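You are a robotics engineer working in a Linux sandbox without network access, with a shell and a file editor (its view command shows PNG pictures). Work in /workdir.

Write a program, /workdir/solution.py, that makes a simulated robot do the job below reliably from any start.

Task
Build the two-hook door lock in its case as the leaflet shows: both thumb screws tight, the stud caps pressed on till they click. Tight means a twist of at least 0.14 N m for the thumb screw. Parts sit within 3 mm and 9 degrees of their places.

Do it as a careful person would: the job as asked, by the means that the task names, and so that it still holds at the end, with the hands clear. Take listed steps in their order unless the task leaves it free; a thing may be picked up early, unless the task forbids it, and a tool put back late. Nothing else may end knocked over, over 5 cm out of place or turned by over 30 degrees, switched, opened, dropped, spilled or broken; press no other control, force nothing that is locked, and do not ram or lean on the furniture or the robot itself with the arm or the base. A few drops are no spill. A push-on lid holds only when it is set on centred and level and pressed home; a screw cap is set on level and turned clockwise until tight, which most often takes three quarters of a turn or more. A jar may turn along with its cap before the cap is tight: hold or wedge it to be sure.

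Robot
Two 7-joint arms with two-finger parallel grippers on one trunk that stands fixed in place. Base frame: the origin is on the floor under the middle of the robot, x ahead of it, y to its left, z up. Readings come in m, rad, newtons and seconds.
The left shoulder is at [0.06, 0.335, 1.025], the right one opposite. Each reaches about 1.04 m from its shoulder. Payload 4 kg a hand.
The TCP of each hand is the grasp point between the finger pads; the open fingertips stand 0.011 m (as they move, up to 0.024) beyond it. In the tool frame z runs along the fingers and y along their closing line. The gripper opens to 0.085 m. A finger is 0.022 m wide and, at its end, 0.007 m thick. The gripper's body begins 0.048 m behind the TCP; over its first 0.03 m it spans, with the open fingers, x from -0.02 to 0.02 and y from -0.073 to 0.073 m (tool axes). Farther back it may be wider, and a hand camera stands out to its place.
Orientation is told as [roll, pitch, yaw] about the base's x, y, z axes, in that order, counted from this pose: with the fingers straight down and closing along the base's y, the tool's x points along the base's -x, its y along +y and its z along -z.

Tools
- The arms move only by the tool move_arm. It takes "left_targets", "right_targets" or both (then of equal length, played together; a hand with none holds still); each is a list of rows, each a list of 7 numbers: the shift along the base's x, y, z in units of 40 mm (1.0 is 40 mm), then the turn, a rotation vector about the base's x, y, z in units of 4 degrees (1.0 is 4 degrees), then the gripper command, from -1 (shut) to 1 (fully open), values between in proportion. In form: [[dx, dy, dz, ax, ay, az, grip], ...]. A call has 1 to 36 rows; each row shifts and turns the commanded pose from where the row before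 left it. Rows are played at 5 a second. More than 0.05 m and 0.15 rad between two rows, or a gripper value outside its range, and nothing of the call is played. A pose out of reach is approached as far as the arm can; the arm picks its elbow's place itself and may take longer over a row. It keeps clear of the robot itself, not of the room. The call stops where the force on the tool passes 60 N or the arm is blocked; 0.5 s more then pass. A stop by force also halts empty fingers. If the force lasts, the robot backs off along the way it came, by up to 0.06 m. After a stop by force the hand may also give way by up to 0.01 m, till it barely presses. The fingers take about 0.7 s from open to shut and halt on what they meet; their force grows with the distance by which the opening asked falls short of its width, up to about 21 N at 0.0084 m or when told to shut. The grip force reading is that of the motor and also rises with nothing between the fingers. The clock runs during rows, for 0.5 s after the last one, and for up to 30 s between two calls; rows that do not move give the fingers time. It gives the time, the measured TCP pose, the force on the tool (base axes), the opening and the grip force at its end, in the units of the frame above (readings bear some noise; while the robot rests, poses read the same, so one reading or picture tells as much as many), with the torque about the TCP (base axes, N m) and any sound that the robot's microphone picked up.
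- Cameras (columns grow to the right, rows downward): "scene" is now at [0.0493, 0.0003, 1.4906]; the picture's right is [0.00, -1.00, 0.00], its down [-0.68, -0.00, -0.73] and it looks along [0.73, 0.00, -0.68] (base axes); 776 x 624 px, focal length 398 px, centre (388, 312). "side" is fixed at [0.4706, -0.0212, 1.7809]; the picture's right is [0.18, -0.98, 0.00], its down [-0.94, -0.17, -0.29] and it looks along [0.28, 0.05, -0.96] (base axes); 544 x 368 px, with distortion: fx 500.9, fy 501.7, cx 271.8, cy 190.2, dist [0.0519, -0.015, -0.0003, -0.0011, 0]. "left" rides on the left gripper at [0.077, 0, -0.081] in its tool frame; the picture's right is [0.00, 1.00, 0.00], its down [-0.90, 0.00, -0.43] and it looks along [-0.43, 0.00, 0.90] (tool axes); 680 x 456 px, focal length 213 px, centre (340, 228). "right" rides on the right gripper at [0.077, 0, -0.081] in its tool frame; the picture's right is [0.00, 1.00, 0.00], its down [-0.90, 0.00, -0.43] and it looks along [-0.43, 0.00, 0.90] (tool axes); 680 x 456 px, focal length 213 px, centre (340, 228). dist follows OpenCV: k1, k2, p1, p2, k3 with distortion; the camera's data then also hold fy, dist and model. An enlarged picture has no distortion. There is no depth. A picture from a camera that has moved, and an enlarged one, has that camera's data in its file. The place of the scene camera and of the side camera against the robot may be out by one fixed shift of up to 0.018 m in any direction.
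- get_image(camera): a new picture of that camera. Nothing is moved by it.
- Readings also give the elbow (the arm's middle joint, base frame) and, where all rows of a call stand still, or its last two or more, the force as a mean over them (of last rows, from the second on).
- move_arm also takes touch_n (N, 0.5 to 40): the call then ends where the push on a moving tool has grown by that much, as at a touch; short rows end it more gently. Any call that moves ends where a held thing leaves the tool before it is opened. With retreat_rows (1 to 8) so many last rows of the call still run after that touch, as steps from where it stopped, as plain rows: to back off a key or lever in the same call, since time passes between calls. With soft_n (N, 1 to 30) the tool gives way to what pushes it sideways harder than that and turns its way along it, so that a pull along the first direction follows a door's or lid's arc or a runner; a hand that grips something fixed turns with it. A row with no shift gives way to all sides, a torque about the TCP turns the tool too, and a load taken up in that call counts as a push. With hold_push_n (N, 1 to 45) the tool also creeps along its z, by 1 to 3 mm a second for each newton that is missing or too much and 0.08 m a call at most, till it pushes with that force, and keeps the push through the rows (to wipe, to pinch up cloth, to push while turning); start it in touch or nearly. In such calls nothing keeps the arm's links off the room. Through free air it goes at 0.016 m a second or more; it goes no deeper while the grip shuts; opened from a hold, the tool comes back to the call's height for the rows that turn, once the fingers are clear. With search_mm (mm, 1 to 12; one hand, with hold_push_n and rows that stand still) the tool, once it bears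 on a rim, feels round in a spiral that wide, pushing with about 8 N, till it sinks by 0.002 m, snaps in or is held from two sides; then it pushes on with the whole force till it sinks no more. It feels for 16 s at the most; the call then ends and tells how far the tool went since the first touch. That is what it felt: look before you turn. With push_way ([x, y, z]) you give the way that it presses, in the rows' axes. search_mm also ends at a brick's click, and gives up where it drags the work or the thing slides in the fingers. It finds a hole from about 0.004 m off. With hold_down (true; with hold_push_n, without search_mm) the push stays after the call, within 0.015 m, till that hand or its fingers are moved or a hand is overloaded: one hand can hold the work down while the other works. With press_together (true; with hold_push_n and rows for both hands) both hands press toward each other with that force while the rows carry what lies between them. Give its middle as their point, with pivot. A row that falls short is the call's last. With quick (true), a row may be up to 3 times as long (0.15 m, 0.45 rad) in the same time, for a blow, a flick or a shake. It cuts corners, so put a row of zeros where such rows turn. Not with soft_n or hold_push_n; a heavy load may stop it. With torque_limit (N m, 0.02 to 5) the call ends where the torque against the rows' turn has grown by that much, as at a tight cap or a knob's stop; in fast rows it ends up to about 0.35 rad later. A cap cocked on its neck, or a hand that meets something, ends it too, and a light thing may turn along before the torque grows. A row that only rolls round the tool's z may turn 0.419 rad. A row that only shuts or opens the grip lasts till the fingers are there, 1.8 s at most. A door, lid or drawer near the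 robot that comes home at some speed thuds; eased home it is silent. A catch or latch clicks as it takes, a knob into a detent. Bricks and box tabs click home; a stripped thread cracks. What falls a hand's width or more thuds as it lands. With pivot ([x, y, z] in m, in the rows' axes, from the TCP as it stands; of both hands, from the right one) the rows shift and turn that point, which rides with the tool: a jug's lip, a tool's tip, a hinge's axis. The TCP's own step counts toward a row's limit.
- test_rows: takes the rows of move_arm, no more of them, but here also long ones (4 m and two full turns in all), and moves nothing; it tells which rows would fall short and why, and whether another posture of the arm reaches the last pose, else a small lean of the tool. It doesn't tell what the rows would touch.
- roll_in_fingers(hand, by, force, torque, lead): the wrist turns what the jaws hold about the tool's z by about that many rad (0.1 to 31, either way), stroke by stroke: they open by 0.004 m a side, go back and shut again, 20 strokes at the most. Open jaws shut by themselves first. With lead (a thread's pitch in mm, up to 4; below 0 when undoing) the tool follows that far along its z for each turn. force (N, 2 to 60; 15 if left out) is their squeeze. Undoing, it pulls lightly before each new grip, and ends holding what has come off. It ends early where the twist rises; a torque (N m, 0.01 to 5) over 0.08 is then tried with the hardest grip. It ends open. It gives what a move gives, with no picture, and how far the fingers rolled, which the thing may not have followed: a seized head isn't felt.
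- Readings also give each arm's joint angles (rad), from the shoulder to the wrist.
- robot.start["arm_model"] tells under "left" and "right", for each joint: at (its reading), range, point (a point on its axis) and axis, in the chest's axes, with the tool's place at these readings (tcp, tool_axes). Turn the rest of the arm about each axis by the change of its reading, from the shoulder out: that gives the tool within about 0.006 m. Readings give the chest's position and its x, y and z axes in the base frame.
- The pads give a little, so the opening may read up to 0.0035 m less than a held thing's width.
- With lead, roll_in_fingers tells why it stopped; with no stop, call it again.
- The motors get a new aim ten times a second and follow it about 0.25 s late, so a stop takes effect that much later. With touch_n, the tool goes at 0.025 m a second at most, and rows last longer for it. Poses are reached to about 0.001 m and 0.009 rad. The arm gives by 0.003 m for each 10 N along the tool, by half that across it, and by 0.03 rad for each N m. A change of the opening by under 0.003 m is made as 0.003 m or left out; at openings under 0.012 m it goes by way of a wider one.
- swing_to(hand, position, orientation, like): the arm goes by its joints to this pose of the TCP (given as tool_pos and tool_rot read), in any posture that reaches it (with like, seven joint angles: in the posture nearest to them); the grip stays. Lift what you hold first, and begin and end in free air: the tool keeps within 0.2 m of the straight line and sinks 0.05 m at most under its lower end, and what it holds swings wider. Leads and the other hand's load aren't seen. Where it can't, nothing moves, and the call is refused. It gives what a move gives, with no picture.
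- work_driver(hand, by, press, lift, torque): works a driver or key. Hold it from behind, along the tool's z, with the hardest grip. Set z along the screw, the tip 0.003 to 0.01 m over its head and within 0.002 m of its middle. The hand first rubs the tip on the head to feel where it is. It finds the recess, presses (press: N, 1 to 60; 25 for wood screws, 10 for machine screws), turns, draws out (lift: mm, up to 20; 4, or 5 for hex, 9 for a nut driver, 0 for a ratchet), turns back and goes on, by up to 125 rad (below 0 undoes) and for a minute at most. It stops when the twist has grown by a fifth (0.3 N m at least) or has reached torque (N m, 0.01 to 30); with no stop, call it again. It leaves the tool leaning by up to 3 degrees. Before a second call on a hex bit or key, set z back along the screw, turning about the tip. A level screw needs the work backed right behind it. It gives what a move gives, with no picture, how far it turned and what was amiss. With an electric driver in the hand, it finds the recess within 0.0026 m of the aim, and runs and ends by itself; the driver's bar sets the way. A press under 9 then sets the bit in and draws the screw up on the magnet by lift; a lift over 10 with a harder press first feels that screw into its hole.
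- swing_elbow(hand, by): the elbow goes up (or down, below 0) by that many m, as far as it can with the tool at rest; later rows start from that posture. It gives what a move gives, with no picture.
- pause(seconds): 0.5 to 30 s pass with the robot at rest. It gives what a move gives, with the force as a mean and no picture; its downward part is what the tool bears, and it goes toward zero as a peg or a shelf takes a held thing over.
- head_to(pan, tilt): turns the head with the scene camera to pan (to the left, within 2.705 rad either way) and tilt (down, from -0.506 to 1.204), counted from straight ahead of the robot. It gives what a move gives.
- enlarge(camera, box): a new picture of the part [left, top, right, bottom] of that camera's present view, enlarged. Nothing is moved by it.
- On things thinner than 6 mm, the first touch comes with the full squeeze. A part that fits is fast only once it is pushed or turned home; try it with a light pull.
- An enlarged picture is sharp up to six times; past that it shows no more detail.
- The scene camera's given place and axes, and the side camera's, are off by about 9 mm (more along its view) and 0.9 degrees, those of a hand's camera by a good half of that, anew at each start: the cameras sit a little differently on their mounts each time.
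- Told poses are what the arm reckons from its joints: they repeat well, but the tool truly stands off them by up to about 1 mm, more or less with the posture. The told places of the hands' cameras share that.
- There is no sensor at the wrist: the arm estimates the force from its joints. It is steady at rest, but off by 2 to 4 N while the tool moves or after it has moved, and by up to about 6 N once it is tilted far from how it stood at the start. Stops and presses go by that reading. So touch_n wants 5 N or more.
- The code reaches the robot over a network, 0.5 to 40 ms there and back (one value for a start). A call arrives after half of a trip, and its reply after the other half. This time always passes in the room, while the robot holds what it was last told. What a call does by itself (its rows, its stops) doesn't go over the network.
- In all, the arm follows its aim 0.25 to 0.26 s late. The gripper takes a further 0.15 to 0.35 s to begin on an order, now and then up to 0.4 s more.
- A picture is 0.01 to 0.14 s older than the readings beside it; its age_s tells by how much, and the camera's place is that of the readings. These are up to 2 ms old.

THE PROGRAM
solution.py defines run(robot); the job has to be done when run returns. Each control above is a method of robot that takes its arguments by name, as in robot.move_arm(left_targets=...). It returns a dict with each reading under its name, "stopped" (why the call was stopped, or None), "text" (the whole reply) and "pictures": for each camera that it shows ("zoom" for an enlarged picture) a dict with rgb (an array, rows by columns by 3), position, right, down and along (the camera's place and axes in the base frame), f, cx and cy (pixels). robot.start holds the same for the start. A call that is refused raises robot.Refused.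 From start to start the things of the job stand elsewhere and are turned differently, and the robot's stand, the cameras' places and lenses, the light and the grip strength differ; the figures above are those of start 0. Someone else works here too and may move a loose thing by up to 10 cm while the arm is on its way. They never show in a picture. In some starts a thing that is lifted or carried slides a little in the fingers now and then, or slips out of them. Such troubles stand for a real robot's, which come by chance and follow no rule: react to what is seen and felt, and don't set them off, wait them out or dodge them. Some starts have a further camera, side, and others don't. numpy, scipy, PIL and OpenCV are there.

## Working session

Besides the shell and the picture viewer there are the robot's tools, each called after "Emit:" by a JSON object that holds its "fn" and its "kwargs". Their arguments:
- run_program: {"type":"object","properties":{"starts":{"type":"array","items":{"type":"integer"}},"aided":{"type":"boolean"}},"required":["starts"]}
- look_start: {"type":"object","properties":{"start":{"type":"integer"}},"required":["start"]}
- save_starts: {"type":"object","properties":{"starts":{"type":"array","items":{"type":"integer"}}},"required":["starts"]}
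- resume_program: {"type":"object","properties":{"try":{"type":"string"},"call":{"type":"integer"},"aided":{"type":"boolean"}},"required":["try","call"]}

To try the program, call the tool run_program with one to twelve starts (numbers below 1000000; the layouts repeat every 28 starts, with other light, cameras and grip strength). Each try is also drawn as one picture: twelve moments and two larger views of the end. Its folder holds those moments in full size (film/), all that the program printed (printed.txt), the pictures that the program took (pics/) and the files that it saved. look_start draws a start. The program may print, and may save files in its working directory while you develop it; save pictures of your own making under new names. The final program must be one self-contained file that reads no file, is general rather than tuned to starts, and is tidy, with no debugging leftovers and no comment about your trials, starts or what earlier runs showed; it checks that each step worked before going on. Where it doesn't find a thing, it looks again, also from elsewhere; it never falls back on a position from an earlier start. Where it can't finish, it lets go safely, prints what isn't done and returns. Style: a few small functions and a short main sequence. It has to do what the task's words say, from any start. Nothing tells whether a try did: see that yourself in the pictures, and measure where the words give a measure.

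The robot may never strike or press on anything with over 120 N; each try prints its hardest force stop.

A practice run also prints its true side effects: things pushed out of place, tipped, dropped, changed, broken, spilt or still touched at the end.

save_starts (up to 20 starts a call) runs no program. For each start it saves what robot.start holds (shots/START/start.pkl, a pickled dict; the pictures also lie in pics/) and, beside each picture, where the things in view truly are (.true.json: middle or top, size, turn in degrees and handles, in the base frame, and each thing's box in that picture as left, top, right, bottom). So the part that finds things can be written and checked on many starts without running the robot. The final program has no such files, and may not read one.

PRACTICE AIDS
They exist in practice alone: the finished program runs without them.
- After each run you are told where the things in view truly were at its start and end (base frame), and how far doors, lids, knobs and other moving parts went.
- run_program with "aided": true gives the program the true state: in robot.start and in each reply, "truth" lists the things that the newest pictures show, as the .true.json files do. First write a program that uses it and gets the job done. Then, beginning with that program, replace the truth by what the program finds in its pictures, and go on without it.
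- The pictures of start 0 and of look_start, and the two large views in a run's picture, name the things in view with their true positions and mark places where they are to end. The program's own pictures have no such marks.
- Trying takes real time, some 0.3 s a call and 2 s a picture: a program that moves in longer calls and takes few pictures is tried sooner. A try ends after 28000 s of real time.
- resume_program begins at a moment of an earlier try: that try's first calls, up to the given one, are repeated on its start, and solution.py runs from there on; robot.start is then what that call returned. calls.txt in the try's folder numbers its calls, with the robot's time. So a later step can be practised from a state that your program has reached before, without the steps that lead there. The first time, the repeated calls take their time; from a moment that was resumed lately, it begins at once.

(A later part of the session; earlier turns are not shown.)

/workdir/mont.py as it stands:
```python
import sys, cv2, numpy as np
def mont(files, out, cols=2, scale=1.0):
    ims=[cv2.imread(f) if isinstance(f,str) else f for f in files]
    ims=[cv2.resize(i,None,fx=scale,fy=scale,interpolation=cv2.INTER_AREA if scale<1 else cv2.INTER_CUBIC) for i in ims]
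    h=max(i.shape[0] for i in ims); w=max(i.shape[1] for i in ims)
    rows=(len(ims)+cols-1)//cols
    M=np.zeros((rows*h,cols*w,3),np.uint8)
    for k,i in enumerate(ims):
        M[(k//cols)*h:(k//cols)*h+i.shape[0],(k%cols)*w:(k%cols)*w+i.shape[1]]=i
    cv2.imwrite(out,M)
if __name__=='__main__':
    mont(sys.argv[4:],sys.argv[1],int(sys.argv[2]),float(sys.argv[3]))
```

Emit:
{"fn": "run_program", "kwargs": {"starts": [0,1,2,3,4,5,6,7,8,9,10,13]}}

```text
start 0: the program ran to its end; ended at 40 s after 41 calls; force stops 0; side effects: none; picture: runs/007_start0/film.png
truly, at the start (base frame, m): lock case middle [0.752, 0.008, 0.754], turned -94.0 degrees; lock hook middle [0.619, 0.213, 0.748], turned -76.0 degrees; guide block middle [0.598, 0.067, 0.748], turned 54.0 degrees; lock hook middle [0.707, 0.395, 0.748], turned 4.0 degrees; guide block middle [0.683, 0.174, 0.748], turned -177.0 degrees; drive hub middle [0.541, 0.234, 0.748], turned 137.0 degrees; strike plunger middle [0.586, 0.359, 0.745], turned 170.0 degrees; detent block middle [0.564, 0.411, 0.747], turned -107.0 degrees; drive bar middle [0.743, 0.239, 0.753], turned -90.0 degrees; faceplate middle [0.612, -0.102, 0.749], turned -92.0 degrees; lock cover middle [0.825, 0.248, 0.764], turned 90.0 degrees; square spindle middle [0.835, -0.305, 0.765], turned -90.0 degrees; backplate middle [0.767, -0.224, 0.744], turned -104.0 degrees; key cylinder middle [0.604, -0.307, 0.751], turned 158.0 degrees; thumb lever middle [0.705, -0.384, 0.748], turned 175.0 degrees; pull handle middle [0.679, -0.191, 0.761], turned 105.0 degrees
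truly, at the end (base frame, m): lock case middle [0.752, 0.008, 0.754], turned -94.0 degrees; lock hook middle [0.619, 0.213, 0.748], turned -76.0 degrees; guide block middle [0.598, 0.067, 0.748], turned 54.0 degrees; lock hook middle [0.707, 0.395, 0.748], turned 4.0 degrees; guide block middle [0.683, 0.174, 0.748], turned -177.0 degrees; drive hub middle [0.541, 0.234, 0.748], turned 137.0 degrees; strike plunger middle [0.586, 0.359, 0.745], turned 170.0 degrees; detent block middle [0.564, 0.411, 0.747], turned -107.0 degrees; drive bar middle [0.743, 0.239, 0.753], turned -90.0 degrees; faceplate middle [0.612, -0.102, 0.749], turned -92.0 degrees; lock cover middle [0.825, 0.248, 0.764], turned 90.0 degrees; square spindle middle [0.835, -0.305, 0.765], turned -90.0 degrees; backplate middle [0.767, -0.224, 0.744], turned -104.0 degrees; key cylinder middle [0.604, -0.307, 0.751], turned 158.0 degrees; thumb lever middle [0.705, -0.384, 0.748], turned 175.0 degrees; pull handle middle [0.679, -0.191, 0.761], turned 105.0 degrees
['2.00 times; it has an f, cx and cy of its own', 'pictures', 'stopped', 'text']

start 1: the program ran to its end; ended at 41 s after 41 calls; force stops 0; side effects: none; picture: runs/007_start1/film.png
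truly, at the start (base frame, m): lock case middle [0.689, -0.089, 0.754], turned -86.0 degrees; lock hook middle [0.532, 0.236, 0.748], turned 54.0 degrees; guide block middle [0.808, 0.047, 0.748], turned 85.0 degrees; lock hook middle [0.645, 0.084, 0.748], turned 36.0 degrees; guide block middle [0.6, 0.009, 0.748], turned -9.0 degrees; drive hub middle [0.721, 0.093, 0.748], turned -179.0 degrees; strike plunger middle [0.673, 0.375, 0.745], turned 137.0 degrees; detent block middle [0.646, 0.204, 0.747], turned 115.0 degrees; drive bar middle [0.707, 0.23, 0.753], turned -88.0 degrees; faceplate middle [0.524, -0.097, 0.749], turned -99.0 degrees; lock cover middle [0.784, 0.232, 0.764], turned -88.0 degrees; square spindle middle [0.785, -0.355, 0.765], turned -90.0 degrees; backplate middle [0.754, -0.459, 0.744], turned -1.0 degrees; key cylinder middle [0.779, -0.034, 0.751], turned 39.0 degrees; thumb lever middle [0.552, -0.352, 0.748], turned 51.0 degrees; pull handle middle [0.644, -0.321, 0.761], turned -84.0 degrees
truly, at the end (base frame, m): lock case middle [0.689, -0.089, 0.754], turned -86.0 degrees; lock hook middle [0.532, 0.236, 0.748], turned 54.0 degrees; guide block middle [0.808, 0.047, 0.748], turned 85.0 degrees; lock hook middle [0.645, 0.084, 0.748], turned 36.0 degrees; guide block middle [0.6, 0.009, 0.748], turned -9.0 degrees; drive hub middle [0.721, 0.093, 0.748], turned -179.0 degrees; strike plunger middle [0.673, 0.375, 0.745], turned 137.0 degrees; detent block middle [0.646, 0.204, 0.747], turned 115.0 degrees; drive bar middle [0.707, 0.23, 0.753], turned -88.0 degrees; faceplate middle [0.524, -0.097, 0.749], turned -99.0 degrees; lock cover middle [0.784, 0.232, 0.764], turned -88.0 degrees; square spindle middle [0.785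, -0.355, 0.765], turned -90.0 degrees; backplate middle [0.754, -0.459, 0.744], turned -1.0 degrees; key cylinder middle [0.779, -0.034, 0.751], turned 39.0 degrees; thumb lever middle [0.552, -0.352, 0.748], turned 51.0 degrees; pull handle middle [0.644, -0.321, 0.761], turned -84.0 degrees
['2.00 times; it has an f, cx and cy of its own', 'pictures', 'stopped', 'text']

start 2: the program ran to its end; ended at 40 s after 41 calls; force stops 0; side effects: none; picture: runs/007_start2/film.png
truly, at the start (base frame, m): lock case middle [0.7, -0.15, 0.754], turned -90.0 degrees; lock hook middle [0.631, 0.229, 0.748], turned -171.0 degrees; guide block middle [0.638, -0.017, 0.748], turned -42.0 degrees; lock hook middle [0.629, 0.071, 0.748], turned -172.0 degrees; guide block middle [0.633, -0.227, 0.748], turned 59.0 degrees; drive hub middle [0.607, -0.143, 0.748], turned 50.0 degrees; strike plunger middle [0.542, 0.061, 0.745], turned -99.0 degrees; detent block middle [0.6, -0.09, 0.747], turned 154.0 degrees; drive bar middle [0.698, 0.105, 0.753], turned -101.0 degrees; faceplate middle [0.536, -0.126, 0.749], turned -91.0 degrees; lock cover middle [0.753, 0.201, 0.761], turned -88.0 degrees; square spindle middle [0.785, -0.455, 0.765], turned -90.0 degrees; backplate middle [0.723, -0.393, 0.744], turned -86.0 degrees; key cylinder middle [0.827, -0.531, 0.751], turned -129.0 degrees; thumb lever middle [0.547, -0.327, 0.748], turned 70.0 degrees; pull handle middle [0.594, -0.399, 0.761], turned -85.0 degrees
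truly, at the end (base frame, m): lock case middle [0.7, -0.15, 0.754], turned -90.0 degrees; lock hook middle [0.631, 0.229, 0.748], turned -171.0 degrees; guide block middle [0.638, -0.017, 0.748], turned -42.0 degrees; lock hook middle [0.629, 0.071, 0.748], turned -172.0 degrees; guide block middle [0.633, -0.227, 0.748], turned 59.0 degrees; drive hub middle [0.607, -0.143, 0.748], turned 50.0 degrees; strike plunger middle [0.542, 0.061, 0.745], turned -99.0 degrees; detent block middle [0.6, -0.09, 0.747], turned 154.0 degrees; drive bar middle [0.698, 0.105, 0.753], turned -101.0 degrees; faceplate middle [0.536, -0.126, 0.749], turned -91.0 degrees; lock cover middle [0.753, 0.201, 0.761], turned -88.0 degrees; square spindle middle [0.785, -0.455, 0.765], turned -90.0 degrees; backplate middle [0.723, -0.393, 0.744], turned -86.0 degrees; key cylinder middle [0.827, -0.531, 0.751], turned -129.0 degrees; thumb lever middle [0.547, -0.327, 0.748], turned 70.0 degrees; pull handle middle [0.594, -0.399, 0.761], turned -85.0 degrees
['2.00 times; it has an f, cx and cy of its own', 'pictures', 'stopped', 'text']

start 3: the program ran to its end; ended at 42 s after 41 calls; force stops 0; side effects: none; picture: runs/007_start3/film.png
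truly, at the start (base frame, m): lock case middle [0.718, 0.086, 0.754], turned -83.0 degrees; lock hook middle [0.617, -0.013, 0.748], turned 6.0 degrees; guide block middle [0.563, 0.454, 0.748], turned -103.0 degrees; lock hook middle [0.598, 0.379, 0.748], turned 93.0 degrees; guide block middle [0.609, 0.216, 0.748], turned 11.0 degrees; drive hub middle [0.798, 0.183, 0.748], turned -37.0 degrees; strike plunger middle [0.636, 0.169, 0.745], turned 57.0 degrees; detent block middle [0.523, 0.253, 0.747], turned -108.0 degrees; drive bar middle [0.692, 0.329, 0.753], turned -86.0 degrees; faceplate middle [0.527, 0.062, 0.749], turned -94.0 degrees; lock cover middle [0.84, 0.362, 0.762], turned -32.0 degrees; square spindle middle [0.785, -0.255, 0.765], turned -90.0 degrees; backplate middle [0.693, -0.172, 0.744], turned 79.0 degrees; key cylinder middle [0.578, -0.242, 0.751], turned -153.0 degrees; thumb lever middle [0.608, -0.299, 0.748], turned 78.0 degrees; pull handle middle [0.764, -0.373, 0.761], turned -91.0 degrees
truly, at the end (base frame, m): lock case middle [0.718, 0.086, 0.754], turned -83.0 degrees; lock hook middle [0.617, -0.013, 0.748], turned 6.0 degrees; guide block middle [0.563, 0.454, 0.748], turned -103.0 degrees; lock hook middle [0.598, 0.379, 0.748], turned 93.0 degrees; guide block middle [0.609, 0.216, 0.748], turned 11.0 degrees; drive hub middle [0.798, 0.183, 0.748], turned -37.0 degrees; strike plunger middle [0.636, 0.169, 0.745], turned 57.0 degrees; detent block middle [0.523, 0.253, 0.747], turned -108.0 degrees; drive bar middle [0.692, 0.329, 0.753], turned -86.0 degrees; faceplate middle [0.527, 0.062, 0.749], turned -94.0 degrees; lock cover middle [0.84, 0.362, 0.762], turned -32.0 degrees; square spindle middle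 [0.785, -0.255, 0.765], turned -90.0 degrees; backplate middle [0.693, -0.172, 0.744], turned 79.0 degrees; key cylinder middle [0.578, -0.242, 0.751], turned -153.0 degrees; thumb lever middle [0.608, -0.299, 0.748], turned 78.0 degrees; pull handle middle [0.764, -0.373, 0.761], turned -91.0 degrees
['2.00 times; it has an f, cx and cy of its own', 'pictures', 'stopped', 'text']

start 4: the program ran to its end; ended at 40 s after 41 calls; force stops 0; side effects: none; picture: runs/007_start4/film.png
truly, at the start (base frame, m): lock case middle [0.7, -0.1, 0.754], turned -90.0 degrees; lock hook middle [0.588, 0.063, 0.748], turned 135.0 degrees; guide block middle [0.517, 0.165, 0.748], turned 35.0 degrees; lock hook middle [0.678, 0.316, 0.748], turned 7.0 degrees; guide block middle [0.62, -0.141, 0.748], turned 143.0 degrees; drive hub middle [0.524, 0.303, 0.748], turned 79.0 degrees; strike plunger middle [0.601, 0.137, 0.745], turned -144.0 degrees; detent block middle [0.766, -0.077, 0.747], turned -89.0 degrees; drive bar middle [0.698, 0.14, 0.753], turned -89.0 degrees; faceplate middle [0.558, -0.154, 0.749], turned 90.0 degrees; lock cover middle [0.775, 0.14, 0.764], turned -89.0 degrees; square spindle middle [0.785, -0.405, 0.765], turned -90.0 degrees; backplate middle [0.695, -0.318, 0.744], turned -96.0 degrees; key cylinder middle [0.845, -0.411, 0.751], turned 9.0 degrees; thumb lever middle [0.689, -0.46, 0.748], turned -144.0 degrees; pull handle middle [0.591, -0.476, 0.761], turned -68.0 degrees
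truly, at the end (base frame, m): lock case middle [0.7, -0.1, 0.754], turned -90.0 degrees; lock hook middle [0.588, 0.063, 0.748], turned 135.0 degrees; guide block middle [0.517, 0.165, 0.748], turned 35.0 degrees; lock hook middle [0.678, 0.316, 0.748], turned 7.0 degrees; guide block middle [0.62, -0.141, 0.748], turned 143.0 degrees; drive hub middle [0.524, 0.303, 0.748], turned 79.0 degrees; strike plunger middle [0.601, 0.137, 0.745], turned -144.0 degrees; detent block middle [0.766, -0.077, 0.747], turned -89.0 degrees; drive bar middle [0.698, 0.14, 0.753], turned -89.0 degrees; faceplate middle [0.558, -0.154, 0.749], turned 90.0 degrees; lock cover middle [0.775, 0.14, 0.764], turned -89.0 degrees; square spindle middle [0.785, -0.405, 0.765], turned -90.0 degrees; backplate middle [0.695, -0.318, 0.744], turned -96.0 degrees; key cylinder middle [0.845, -0.411, 0.751], turned 9.0 degrees; thumb lever middle [0.689, -0.46, 0.748], turned -144.0 degrees; pull handle middle [0.591, -0.476, 0.761], turned -68.0 degrees
['2.00 times; it has an f, cx and cy of its own', 'pictures', 'stopped', 'text']

start 5: the program ran to its end; ended at 43 s after 41 calls; force stops 0; side effects: none; picture: runs/007_start5/film.png
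truly, at the start (base frame, m): lock case middle [0.717, 0.036, 0.754], turned 41.0 degrees; lock hook middle [0.631, 0.209, 0.748], turned 124.0 degrees; guide block middle [0.882, 0.26, 0.748], turned -117.0 degrees; lock hook middle [0.62, 0.299, 0.748], turned -5.0 degrees; guide block middle [0.65, 0.417, 0.748], turned -162.0 degrees; drive hub middle [0.573, 0.424, 0.748], turned 117.0 degrees; strike plunger middle [0.687, 0.45, 0.745], turned -169.0 degrees; detent block middle [0.748, 0.229, 0.747], turned 178.0 degrees; drive bar middle [0.704, 0.308, 0.753], turned -81.0 degrees; faceplate middle [0.552, 0.032, 0.749], turned -89.0 degrees; lock cover middle [0.766, 0.407, 0.762], turned -97.0 degrees; square spindle middle [0.785, -0.255, 0.765], turned -90.0 degrees; backplate middle [0.597, -0.384, 0.744], turned -91.0 degrees; key cylinder middle [0.728, -0.109, 0.751], turned 45.0 degrees; thumb lever middle [0.507, -0.04, 0.748], turned 87.0 degrees; pull handle middle [0.516, -0.219, 0.761], turned 84.0 degrees
truly, at the end (base frame, m): lock case middle [0.717, 0.036, 0.754], turned 41.0 degrees; lock hook middle [0.631, 0.209, 0.748], turned 124.0 degrees; guide block middle [0.882, 0.26, 0.748], turned -117.0 degrees; lock hook middle [0.62, 0.299, 0.748], turned -5.0 degrees; guide block middle [0.65, 0.417, 0.748], turned -162.0 degrees; drive hub middle [0.573, 0.424, 0.748], turned 117.0 degrees; strike plunger middle [0.687, 0.45, 0.745], turned -169.0 degrees; detent block middle [0.748, 0.229, 0.747], turned 178.0 degrees; drive bar middle [0.704, 0.308, 0.753], turned -81.0 degrees; faceplate middle [0.552, 0.032, 0.749], turned -89.0 degrees; lock cover middle [0.766, 0.407, 0.762], turned -97.0 degrees; backplate middle [0.597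, -0.384, 0.744], turned -91.0 degrees; key cylinder middle [0.728, -0.109, 0.751], turned 45.0 degrees; thumb lever middle [0.507, -0.04, 0.748], turned 87.0 degrees; pull handle middle [0.516, -0.219, 0.761], turned 84.0 degrees; thumb screw middle [0.676, -0.306, 0.751], turned -80.0 degrees
['2.00 times; it has an f, cx and cy of its own', 'pictures', 'stopped', 'text']

start 6: the program ran to its end; ended at 41 s after 41 calls; force stops 0; side effects: none; picture: runs/007_start6/film.png
truly, at the start (base frame, m): lock case middle [0.694, -0.2, 0.754], turned -88.0 degrees; lock hook middle [0.784, -0.113, 0.748], turned 10.0 degrees; guide block middle [0.644, 0.2, 0.748], turned 106.0 degrees; lock hook middle [0.538, 0.111, 0.748], turned 13.0 degrees; guide block middle [0.497, -0.052, 0.748], turned -93.0 degrees; drive hub middle [0.531, 0.202, 0.748], turned 76.0 degrees; strike plunger middle [0.605, -0.127, 0.745], turned 145.0 degrees; detent block middle [0.565, 0.265, 0.747], turned -32.0 degrees; drive bar middle [0.683, 0.094, 0.753], turned -99.0 degrees; faceplate middle [0.547, -0.156, 0.749], turned -88.0 degrees; lock cover middle [0.759, 0.082, 0.764], turned -99.0 degrees; square spindle middle [0.785, -0.455, 0.765], turned -90.0 degrees; backplate middle [0.719, -0.43, 0.744], turned -96.0 degrees; key cylinder middle [0.633, -0.308, 0.751], turned 171.0 degrees; thumb lever middle [0.867, -0.428, 0.748], turned 109.0 degrees; pull handle middle [0.654, -0.523, 0.761], turned -84.0 degrees
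truly, at the end (base frame, m): lock case middle [0.694, -0.2, 0.754], turned -88.0 degrees; lock hook middle [0.784, -0.113, 0.748], turned 10.0 degrees; guide block middle [0.644, 0.2, 0.748], turned 106.0 degrees; lock hook middle [0.538, 0.111, 0.748], turned 13.0 degrees; guide block middle [0.497, -0.052, 0.748], turned -93.0 degrees; drive hub middle [0.531, 0.202, 0.748], turned 76.0 degrees; strike plunger middle [0.605, -0.127, 0.745], turned 145.0 degrees; detent block middle [0.565, 0.265, 0.747], turned -32.0 degrees; drive bar middle [0.683, 0.094, 0.753], turned -99.0 degrees; faceplate middle [0.547, -0.156, 0.749], turned -88.0 degrees; lock cover middle [0.759, 0.082, 0.764], turned -99.0 degrees; square spindle middle [0.785, -0.455, 0.765], turned -90.0 degrees; backplate middle [0.719, -0.43, 0.744], turned -96.0 degrees; key cylinder middle [0.633, -0.308, 0.751], turned 171.0 degrees; thumb lever middle [0.867, -0.428, 0.748], turned 109.0 degrees; pull handle middle [0.654, -0.523, 0.761], turned -84.0 degrees
['2.00 times; it has an f, cx and cy of its own', 'pictures', 'stopped', 'text']

start 7: the program ran to its end; ended at 41 s after 41 calls; force stops 0; side effects: none; picture: runs/007_start7/film.png
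truly, at the start (base frame, m): lock case middle [0.68, -0.121, 0.754], turned 89.0 degrees; lock hook middle [0.626, 0.11, 0.748], turned -65.0 degrees; guide block middle [0.544, 0.354, 0.748], turned 157.0 degrees; lock hook middle [0.78, -0.116, 0.748], turned -49.0 degrees; guide block middle [0.655, 0.269, 0.748], turned 156.0 degrees; drive hub middle [0.671, 0.041, 0.748], turned -17.0 degrees; strike plunger middle [0.534, 0.292, 0.745], turned 80.0 degrees; detent block middle [0.601, 0.013, 0.747], turned -123.0 degrees; drive bar middle [0.702, 0.16, 0.753], turned -91.0 degrees; faceplate middle [0.547, -0.1, 0.749], turned -90.0 degrees; lock cover middle [0.852, 0.252, 0.754], turned 149.0 degrees; square spindle middle [0.785, -0.405, 0.765], turned -90.0 degrees; backplate middle [0.712, -0.361, 0.744], turned -92.0 degrees; key cylinder middle [0.764, -0.234, 0.751], turned -80.0 degrees; thumb lever middle [0.903, -0.465, 0.748], turned -164.0 degrees; pull handle middle [0.67, -0.502, 0.761], turned -147.0 degrees
truly, at the end (base frame, m): lock case middle [0.68, -0.121, 0.754], turned 89.0 degrees; lock hook middle [0.626, 0.11, 0.748], turned -65.0 degrees; guide block middle [0.544, 0.354, 0.748], turned 157.0 degrees; lock hook middle [0.78, -0.116, 0.748], turned -49.0 degrees; guide block middle [0.655, 0.269, 0.748], turned 156.0 degrees; drive hub middle [0.671, 0.041, 0.748], turned -17.0 degrees; strike plunger middle [0.534, 0.292, 0.745], turned 80.0 degrees; detent block middle [0.601, 0.013, 0.747], turned -123.0 degrees; drive bar middle [0.702, 0.16, 0.753], turned -91.0 degrees; faceplate middle [0.547, -0.1, 0.749], turned -90.0 degrees; lock cover middle [0.852, 0.252, 0.754], turned 149.0 degrees; square spindle middle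 [0.785, -0.405, 0.765], turned -90.0 degrees; backplate middle [0.712, -0.361, 0.744], turned -92.0 degrees; key cylinder middle [0.764, -0.234, 0.751], turned -80.0 degrees; thumb lever middle [0.903, -0.465, 0.748], turned -164.0 degrees; pull handle middle [0.67, -0.502, 0.761], turned -147.0 degrees
['2.00 times; it has an f, cx and cy of its own', 'pictures', 'stopped', 'text']

start 8: the program ran to its end; ended at 40 s after 41 calls; force stops 0; side effects: none; picture: runs/007_start8/film.png
truly, at the start (base frame, m): lock case middle [0.688, -0.133, 0.754], turned -91.0 degrees; lock hook middle [0.501, 0.045, 0.748], turned 176.0 degrees; guide block middle [0.544, 0.1, 0.748], turned -140.0 degrees; lock hook middle [0.63, 0.093, 0.748], turned -61.0 degrees; guide block middle [0.733, 0.261, 0.748], turned 51.0 degrees; drive hub middle [0.616, -0.059, 0.748], turned 36.0 degrees; strike plunger middle [0.535, 0.236, 0.745], turned 64.0 degrees; detent block middle [0.617, 0.018, 0.747], turned -62.0 degrees; drive bar middle [0.704, 0.099, 0.753], turned -90.0 degrees; faceplate middle [0.558, -0.102, 0.749], turned -92.0 degrees; lock cover middle [0.847, 0.161, 0.76], turned -20.0 degrees; square spindle middle [0.785, -0.455, 0.765], turned -90.0 degrees; backplate middle [0.702, -0.35, 0.744], turned 71.0 degrees; key cylinder middle [0.622, -0.298, 0.751], turned 63.0 degrees; thumb lever middle [0.904, -0.427, 0.748], turned -112.0 degrees; pull handle middle [0.625, -0.497, 0.761], turned 172.0 degrees
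truly, at the end (base frame, m): lock case middle [0.688, -0.133, 0.754], turned -91.0 degrees; lock hook middle [0.501, 0.045, 0.748], turned 176.0 degrees; guide block middle [0.544, 0.1, 0.748], turned -140.0 degrees; lock hook middle [0.63, 0.093, 0.748], turned -61.0 degrees; guide block middle [0.733, 0.261, 0.748], turned 51.0 degrees; drive hub middle [0.616, -0.059, 0.748], turned 36.0 degrees; strike plunger middle [0.535, 0.236, 0.745], turned 64.0 degrees; detent block middle [0.617, 0.018, 0.747], turned -62.0 degrees; drive bar middle [0.704, 0.099, 0.753], turned -90.0 degrees; faceplate middle [0.558, -0.102, 0.749], turned -92.0 degrees; lock cover middle [0.847, 0.161, 0.76], turned -20.0 degrees; square spindle middle [0.785, -0.455, 0.765], turned -90.0 degrees; backplate middle [0.702, -0.35, 0.744], turned 71.0 degrees; key cylinder middle [0.622, -0.298, 0.751], turned 63.0 degrees; thumb lever middle [0.904, -0.427, 0.748], turned -112.0 degrees; pull handle middle [0.625, -0.497, 0.761], turned 172.0 degrees
['2.00 times; it has an f, cx and cy of its own', 'pictures', 'stopped', 'text']

start 9: the program ran to its end; ended at 41 s after 41 calls; force stops 0; side effects: none; picture: runs/007_start9/film.png
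truly, at the start (base frame, m): lock case middle [0.671, -0.056, 0.754], turned -88.0 degrees; lock hook middle [0.528, 0.205, 0.748], turned 35.0 degrees; guide block middle [0.621, 0.384, 0.748], turned 123.0 degrees; lock hook middle [0.517, 0.35, 0.748], turned 73.0 degrees; guide block middle [0.548, 0.279, 0.748], turned 129.0 degrees; drive hub middle [0.593, 0.291, 0.748], turned -59.0 degrees; strike plunger middle [0.671, 0.127, 0.745], turned -177.0 degrees; detent block middle [0.876, 0.216, 0.747], turned 146.0 degrees; drive bar middle [0.695, 0.251, 0.753], turned -89.0 degrees; faceplate middle [0.554, -0.055, 0.749], turned 65.0 degrees; lock cover middle [0.788, 0.021, 0.754], turned 85.0 degrees; square spindle middle [0.785, -0.355, 0.765], turned -90.0 degrees; backplate middle [0.688, -0.287, 0.744], turned -83.0 degrees; key cylinder middle [0.543, -0.408, 0.751], turned 97.0 degrees; thumb lever middle [0.553, -0.365, 0.748], turned 9.0 degrees; pull handle middle [0.62, -0.269, 0.761], turned -86.0 degrees
truly, at the end (base frame, m): lock case middle [0.671, -0.056, 0.754], turned -88.0 degrees; lock hook middle [0.528, 0.205, 0.748], turned 35.0 degrees; guide block middle [0.621, 0.384, 0.748], turned 123.0 degrees; lock hook middle [0.517, 0.35, 0.748], turned 73.0 degrees; guide block middle [0.548, 0.279, 0.748], turned 129.0 degrees; drive hub middle [0.593, 0.291, 0.748], turned -59.0 degrees; strike plunger middle [0.671, 0.127, 0.745], turned -177.0 degrees; detent block middle [0.876, 0.216, 0.747], turned 146.0 degrees; drive bar middle [0.695, 0.251, 0.753], turned -89.0 degrees; faceplate middle [0.554, -0.055, 0.749], turned 65.0 degrees; lock cover middle [0.788, 0.021, 0.754], turned 85.0 degrees; square spindle middle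 [0.785, -0.355, 0.765], turned -90.0 degrees; backplate middle [0.688, -0.287, 0.744], turned -83.0 degrees; key cylinder middle [0.543, -0.408, 0.751], turned 97.0 degrees; thumb lever middle [0.553, -0.365, 0.748], turned 9.0 degrees; pull handle middle [0.62, -0.269, 0.761], turned -86.0 degrees
['2.00 times; it has an f, cx and cy of its own', 'pictures', 'stopped', 'text']

start 10: the program ran to its end; ended at 40 s after 41 calls; force stops 0; side effects: none; picture: runs/007_start10/film.png
truly, at the start (base frame, m): lock case middle [0.715, -0.128, 0.754], turned -100.0 degrees; lock hook middle [0.635, 0.064, 0.748], turned -21.0 degrees; guide block middle [0.673, 0.338, 0.748], turned 51.0 degrees; lock hook middle [0.602, 0.169, 0.748], turned -55.0 degrees; guide block middle [0.663, 0.305, 0.748], turned -17.0 degrees; drive hub middle [0.614, 0.25, 0.748], turned 167.0 degrees; strike plunger middle [0.713, 0.042, 0.745], turned 180.0 degrees; detent block middle [0.519, 0.334, 0.747], turned -142.0 degrees; drive bar middle [0.695, 0.159, 0.753], turned -90.0 degrees; faceplate middle [0.529, -0.056, 0.749], turned -88.0 degrees; lock cover middle [0.772, 0.159, 0.764], turned -90.0 degrees; square spindle middle [0.785, -0.405, 0.765], turned -90.0 degrees; backplate middle [0.645, -0.353, 0.744], turned -97.0 degrees; key cylinder middle [0.551, -0.497, 0.751], turned -42.0 degrees; thumb lever middle [0.553, -0.275, 0.748], turned -30.0 degrees; pull handle middle [0.618, -0.183, 0.761], turned -87.0 degrees
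truly, at the end (base frame, m): lock case middle [0.715, -0.128, 0.754], turned -100.0 degrees; lock hook middle [0.635, 0.064, 0.748], turned -21.0 degrees; guide block middle [0.673, 0.338, 0.748], turned 51.0 degrees; lock hook middle [0.602, 0.169, 0.748], turned -55.0 degrees; guide block middle [0.663, 0.305, 0.748], turned -17.0 degrees; drive hub middle [0.614, 0.25, 0.748], turned 167.0 degrees; strike plunger middle [0.713, 0.042, 0.745], turned 180.0 degrees; detent block middle [0.519, 0.334, 0.747], turned -142.0 degrees; drive bar middle [0.695, 0.159, 0.753], turned -90.0 degrees; faceplate middle [0.529, -0.056, 0.749], turned -88.0 degrees; lock cover middle [0.772, 0.159, 0.764], turned -90.0 degrees; square spindle middle [0.785, -0.405, 0.765], turned -90.0 degrees; backplate middle [0.645, -0.353, 0.744], turned -97.0 degrees; key cylinder middle [0.551, -0.497, 0.751], turned -42.0 degrees; thumb lever middle [0.553, -0.275, 0.748], turned -30.0 degrees; pull handle middle [0.618, -0.183, 0.761], turned -87.0 degrees
['2.00 times; it has an f, cx and cy of its own', 'pictures', 'stopped', 'text']

start 13: the program ran to its end; ended at 40 s after 41 calls; force stops 0; side effects: none; picture: runs/007_start13/film.png
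truly, at the start (base frame, m): lock case middle [0.688, -0.06, 0.754], turned 109.0 degrees; lock hook middle [0.881, 0.208, 0.748], turned -90.0 degrees; guide block middle [0.628, 0.163, 0.748], turned -43.0 degrees; lock hook middle [0.533, 0.375, 0.748], turned 168.0 degrees; guide block middle [0.612, 0.342, 0.748], turned -18.0 degrees; drive hub middle [0.502, 0.103, 0.748], turned -179.0 degrees; strike plunger middle [0.594, 0.25, 0.745], turned -79.0 degrees; detent block middle [0.616, 0.302, 0.747], turned 25.0 degrees; drive bar middle [0.698, 0.205, 0.753], turned -90.0 degrees; faceplate middle [0.569, -0.002, 0.749], turned -95.0 degrees; lock cover middle [0.775, 0.205, 0.764], turned -90.0 degrees; square spindle middle [0.785, -0.355, 0.765], turned -90.0 degrees; backplate middle [0.699, -0.311, 0.744], turned -93.0 degrees; key cylinder middle [0.595, -0.357, 0.751], turned 159.0 degrees; thumb lever middle [0.612, -0.24, 0.748], turned -65.0 degrees; pull handle middle [0.588, -0.477, 0.761], turned -156.0 degrees
truly, at the end (base frame, m): lock case middle [0.688, -0.06, 0.754], turned 109.0 degrees; lock hook middle [0.881, 0.208, 0.748], turned -90.0 degrees; guide block middle [0.628, 0.163, 0.748], turned -43.0 degrees; lock hook middle [0.533, 0.375, 0.748], turned 168.0 degrees; guide block middle [0.612, 0.342, 0.748], turned -18.0 degrees; drive hub middle [0.502, 0.103, 0.748], turned -179.0 degrees; strike plunger middle [0.594, 0.25, 0.745], turned -79.0 degrees; detent block middle [0.616, 0.302, 0.747], turned 25.0 degrees; drive bar middle [0.698, 0.205, 0.753], turned -90.0 degrees; faceplate middle [0.569, -0.002, 0.749], turned -95.0 degrees; lock cover middle [0.775, 0.205, 0.764], turned -90.0 degrees; square spindle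 middle [0.785, -0.355, 0.765], turned -90.0 degrees; backplate middle [0.699, -0.311, 0.744], turned -93.0 degrees; key cylinder middle [0.595, -0.357, 0.751], turned 159.0 degrees; thumb lever middle [0.612, -0.24, 0.748], turned -65.0 degrees; pull handle middle [0.588, -0.477, 0.761], turned -156.0 degrees
['2.00 times; it has an f, cx and cy of its own', 'pictures', 'stopped', 'text']
```

```bash
cd /workdir; sort -k3 -n tmp/mem.txt | tail -1
python -c "
from mont import mont
import pickle,numpy as np
ims=[]
for k in (5,):
    L=pickle.load(open(f'runs/007_start{k}/log.pkl','rb'))
    T=[l['pic']['rgb'][:,:,::-1] for l in L if l['tag']=='tile']
    print([(l['pic']['f'],l['pic']['cx'],l['pic']['cy']) for l in L][:8])
    for i in range(0,16,4): ims.append(np.vstack([np.hstack(T[i:i+2]),np.hstack(T[i+2:i+4])]))
mont(ims,'tmp/a.png',2,.65)
"; ls -la --time-style=full-iso runs/007_start*/log.pkl | awk '{print $7}' | cut -c1-8 | xargs
```

```text
Mem:            3984         859        3050          13         295        3124
[(213.1, 340.0, 228.0), (852.3, 800.0, -48.0), (852.3, -120.0, -48.0), (852.3, 340.0, -456.0), (568.2, 680.0, 608.0), (568.2, 0.0, 608.0), (568.2, 680.0, 152.0), (568.2, 0.0, 152.0)]
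21:43:28 21:42:22 21:43:26 21:42:51 21:43:27 21:42:21 21:42:53 21:42:23 21:43:24 21:42:53 21:42:21 21:42:53
```

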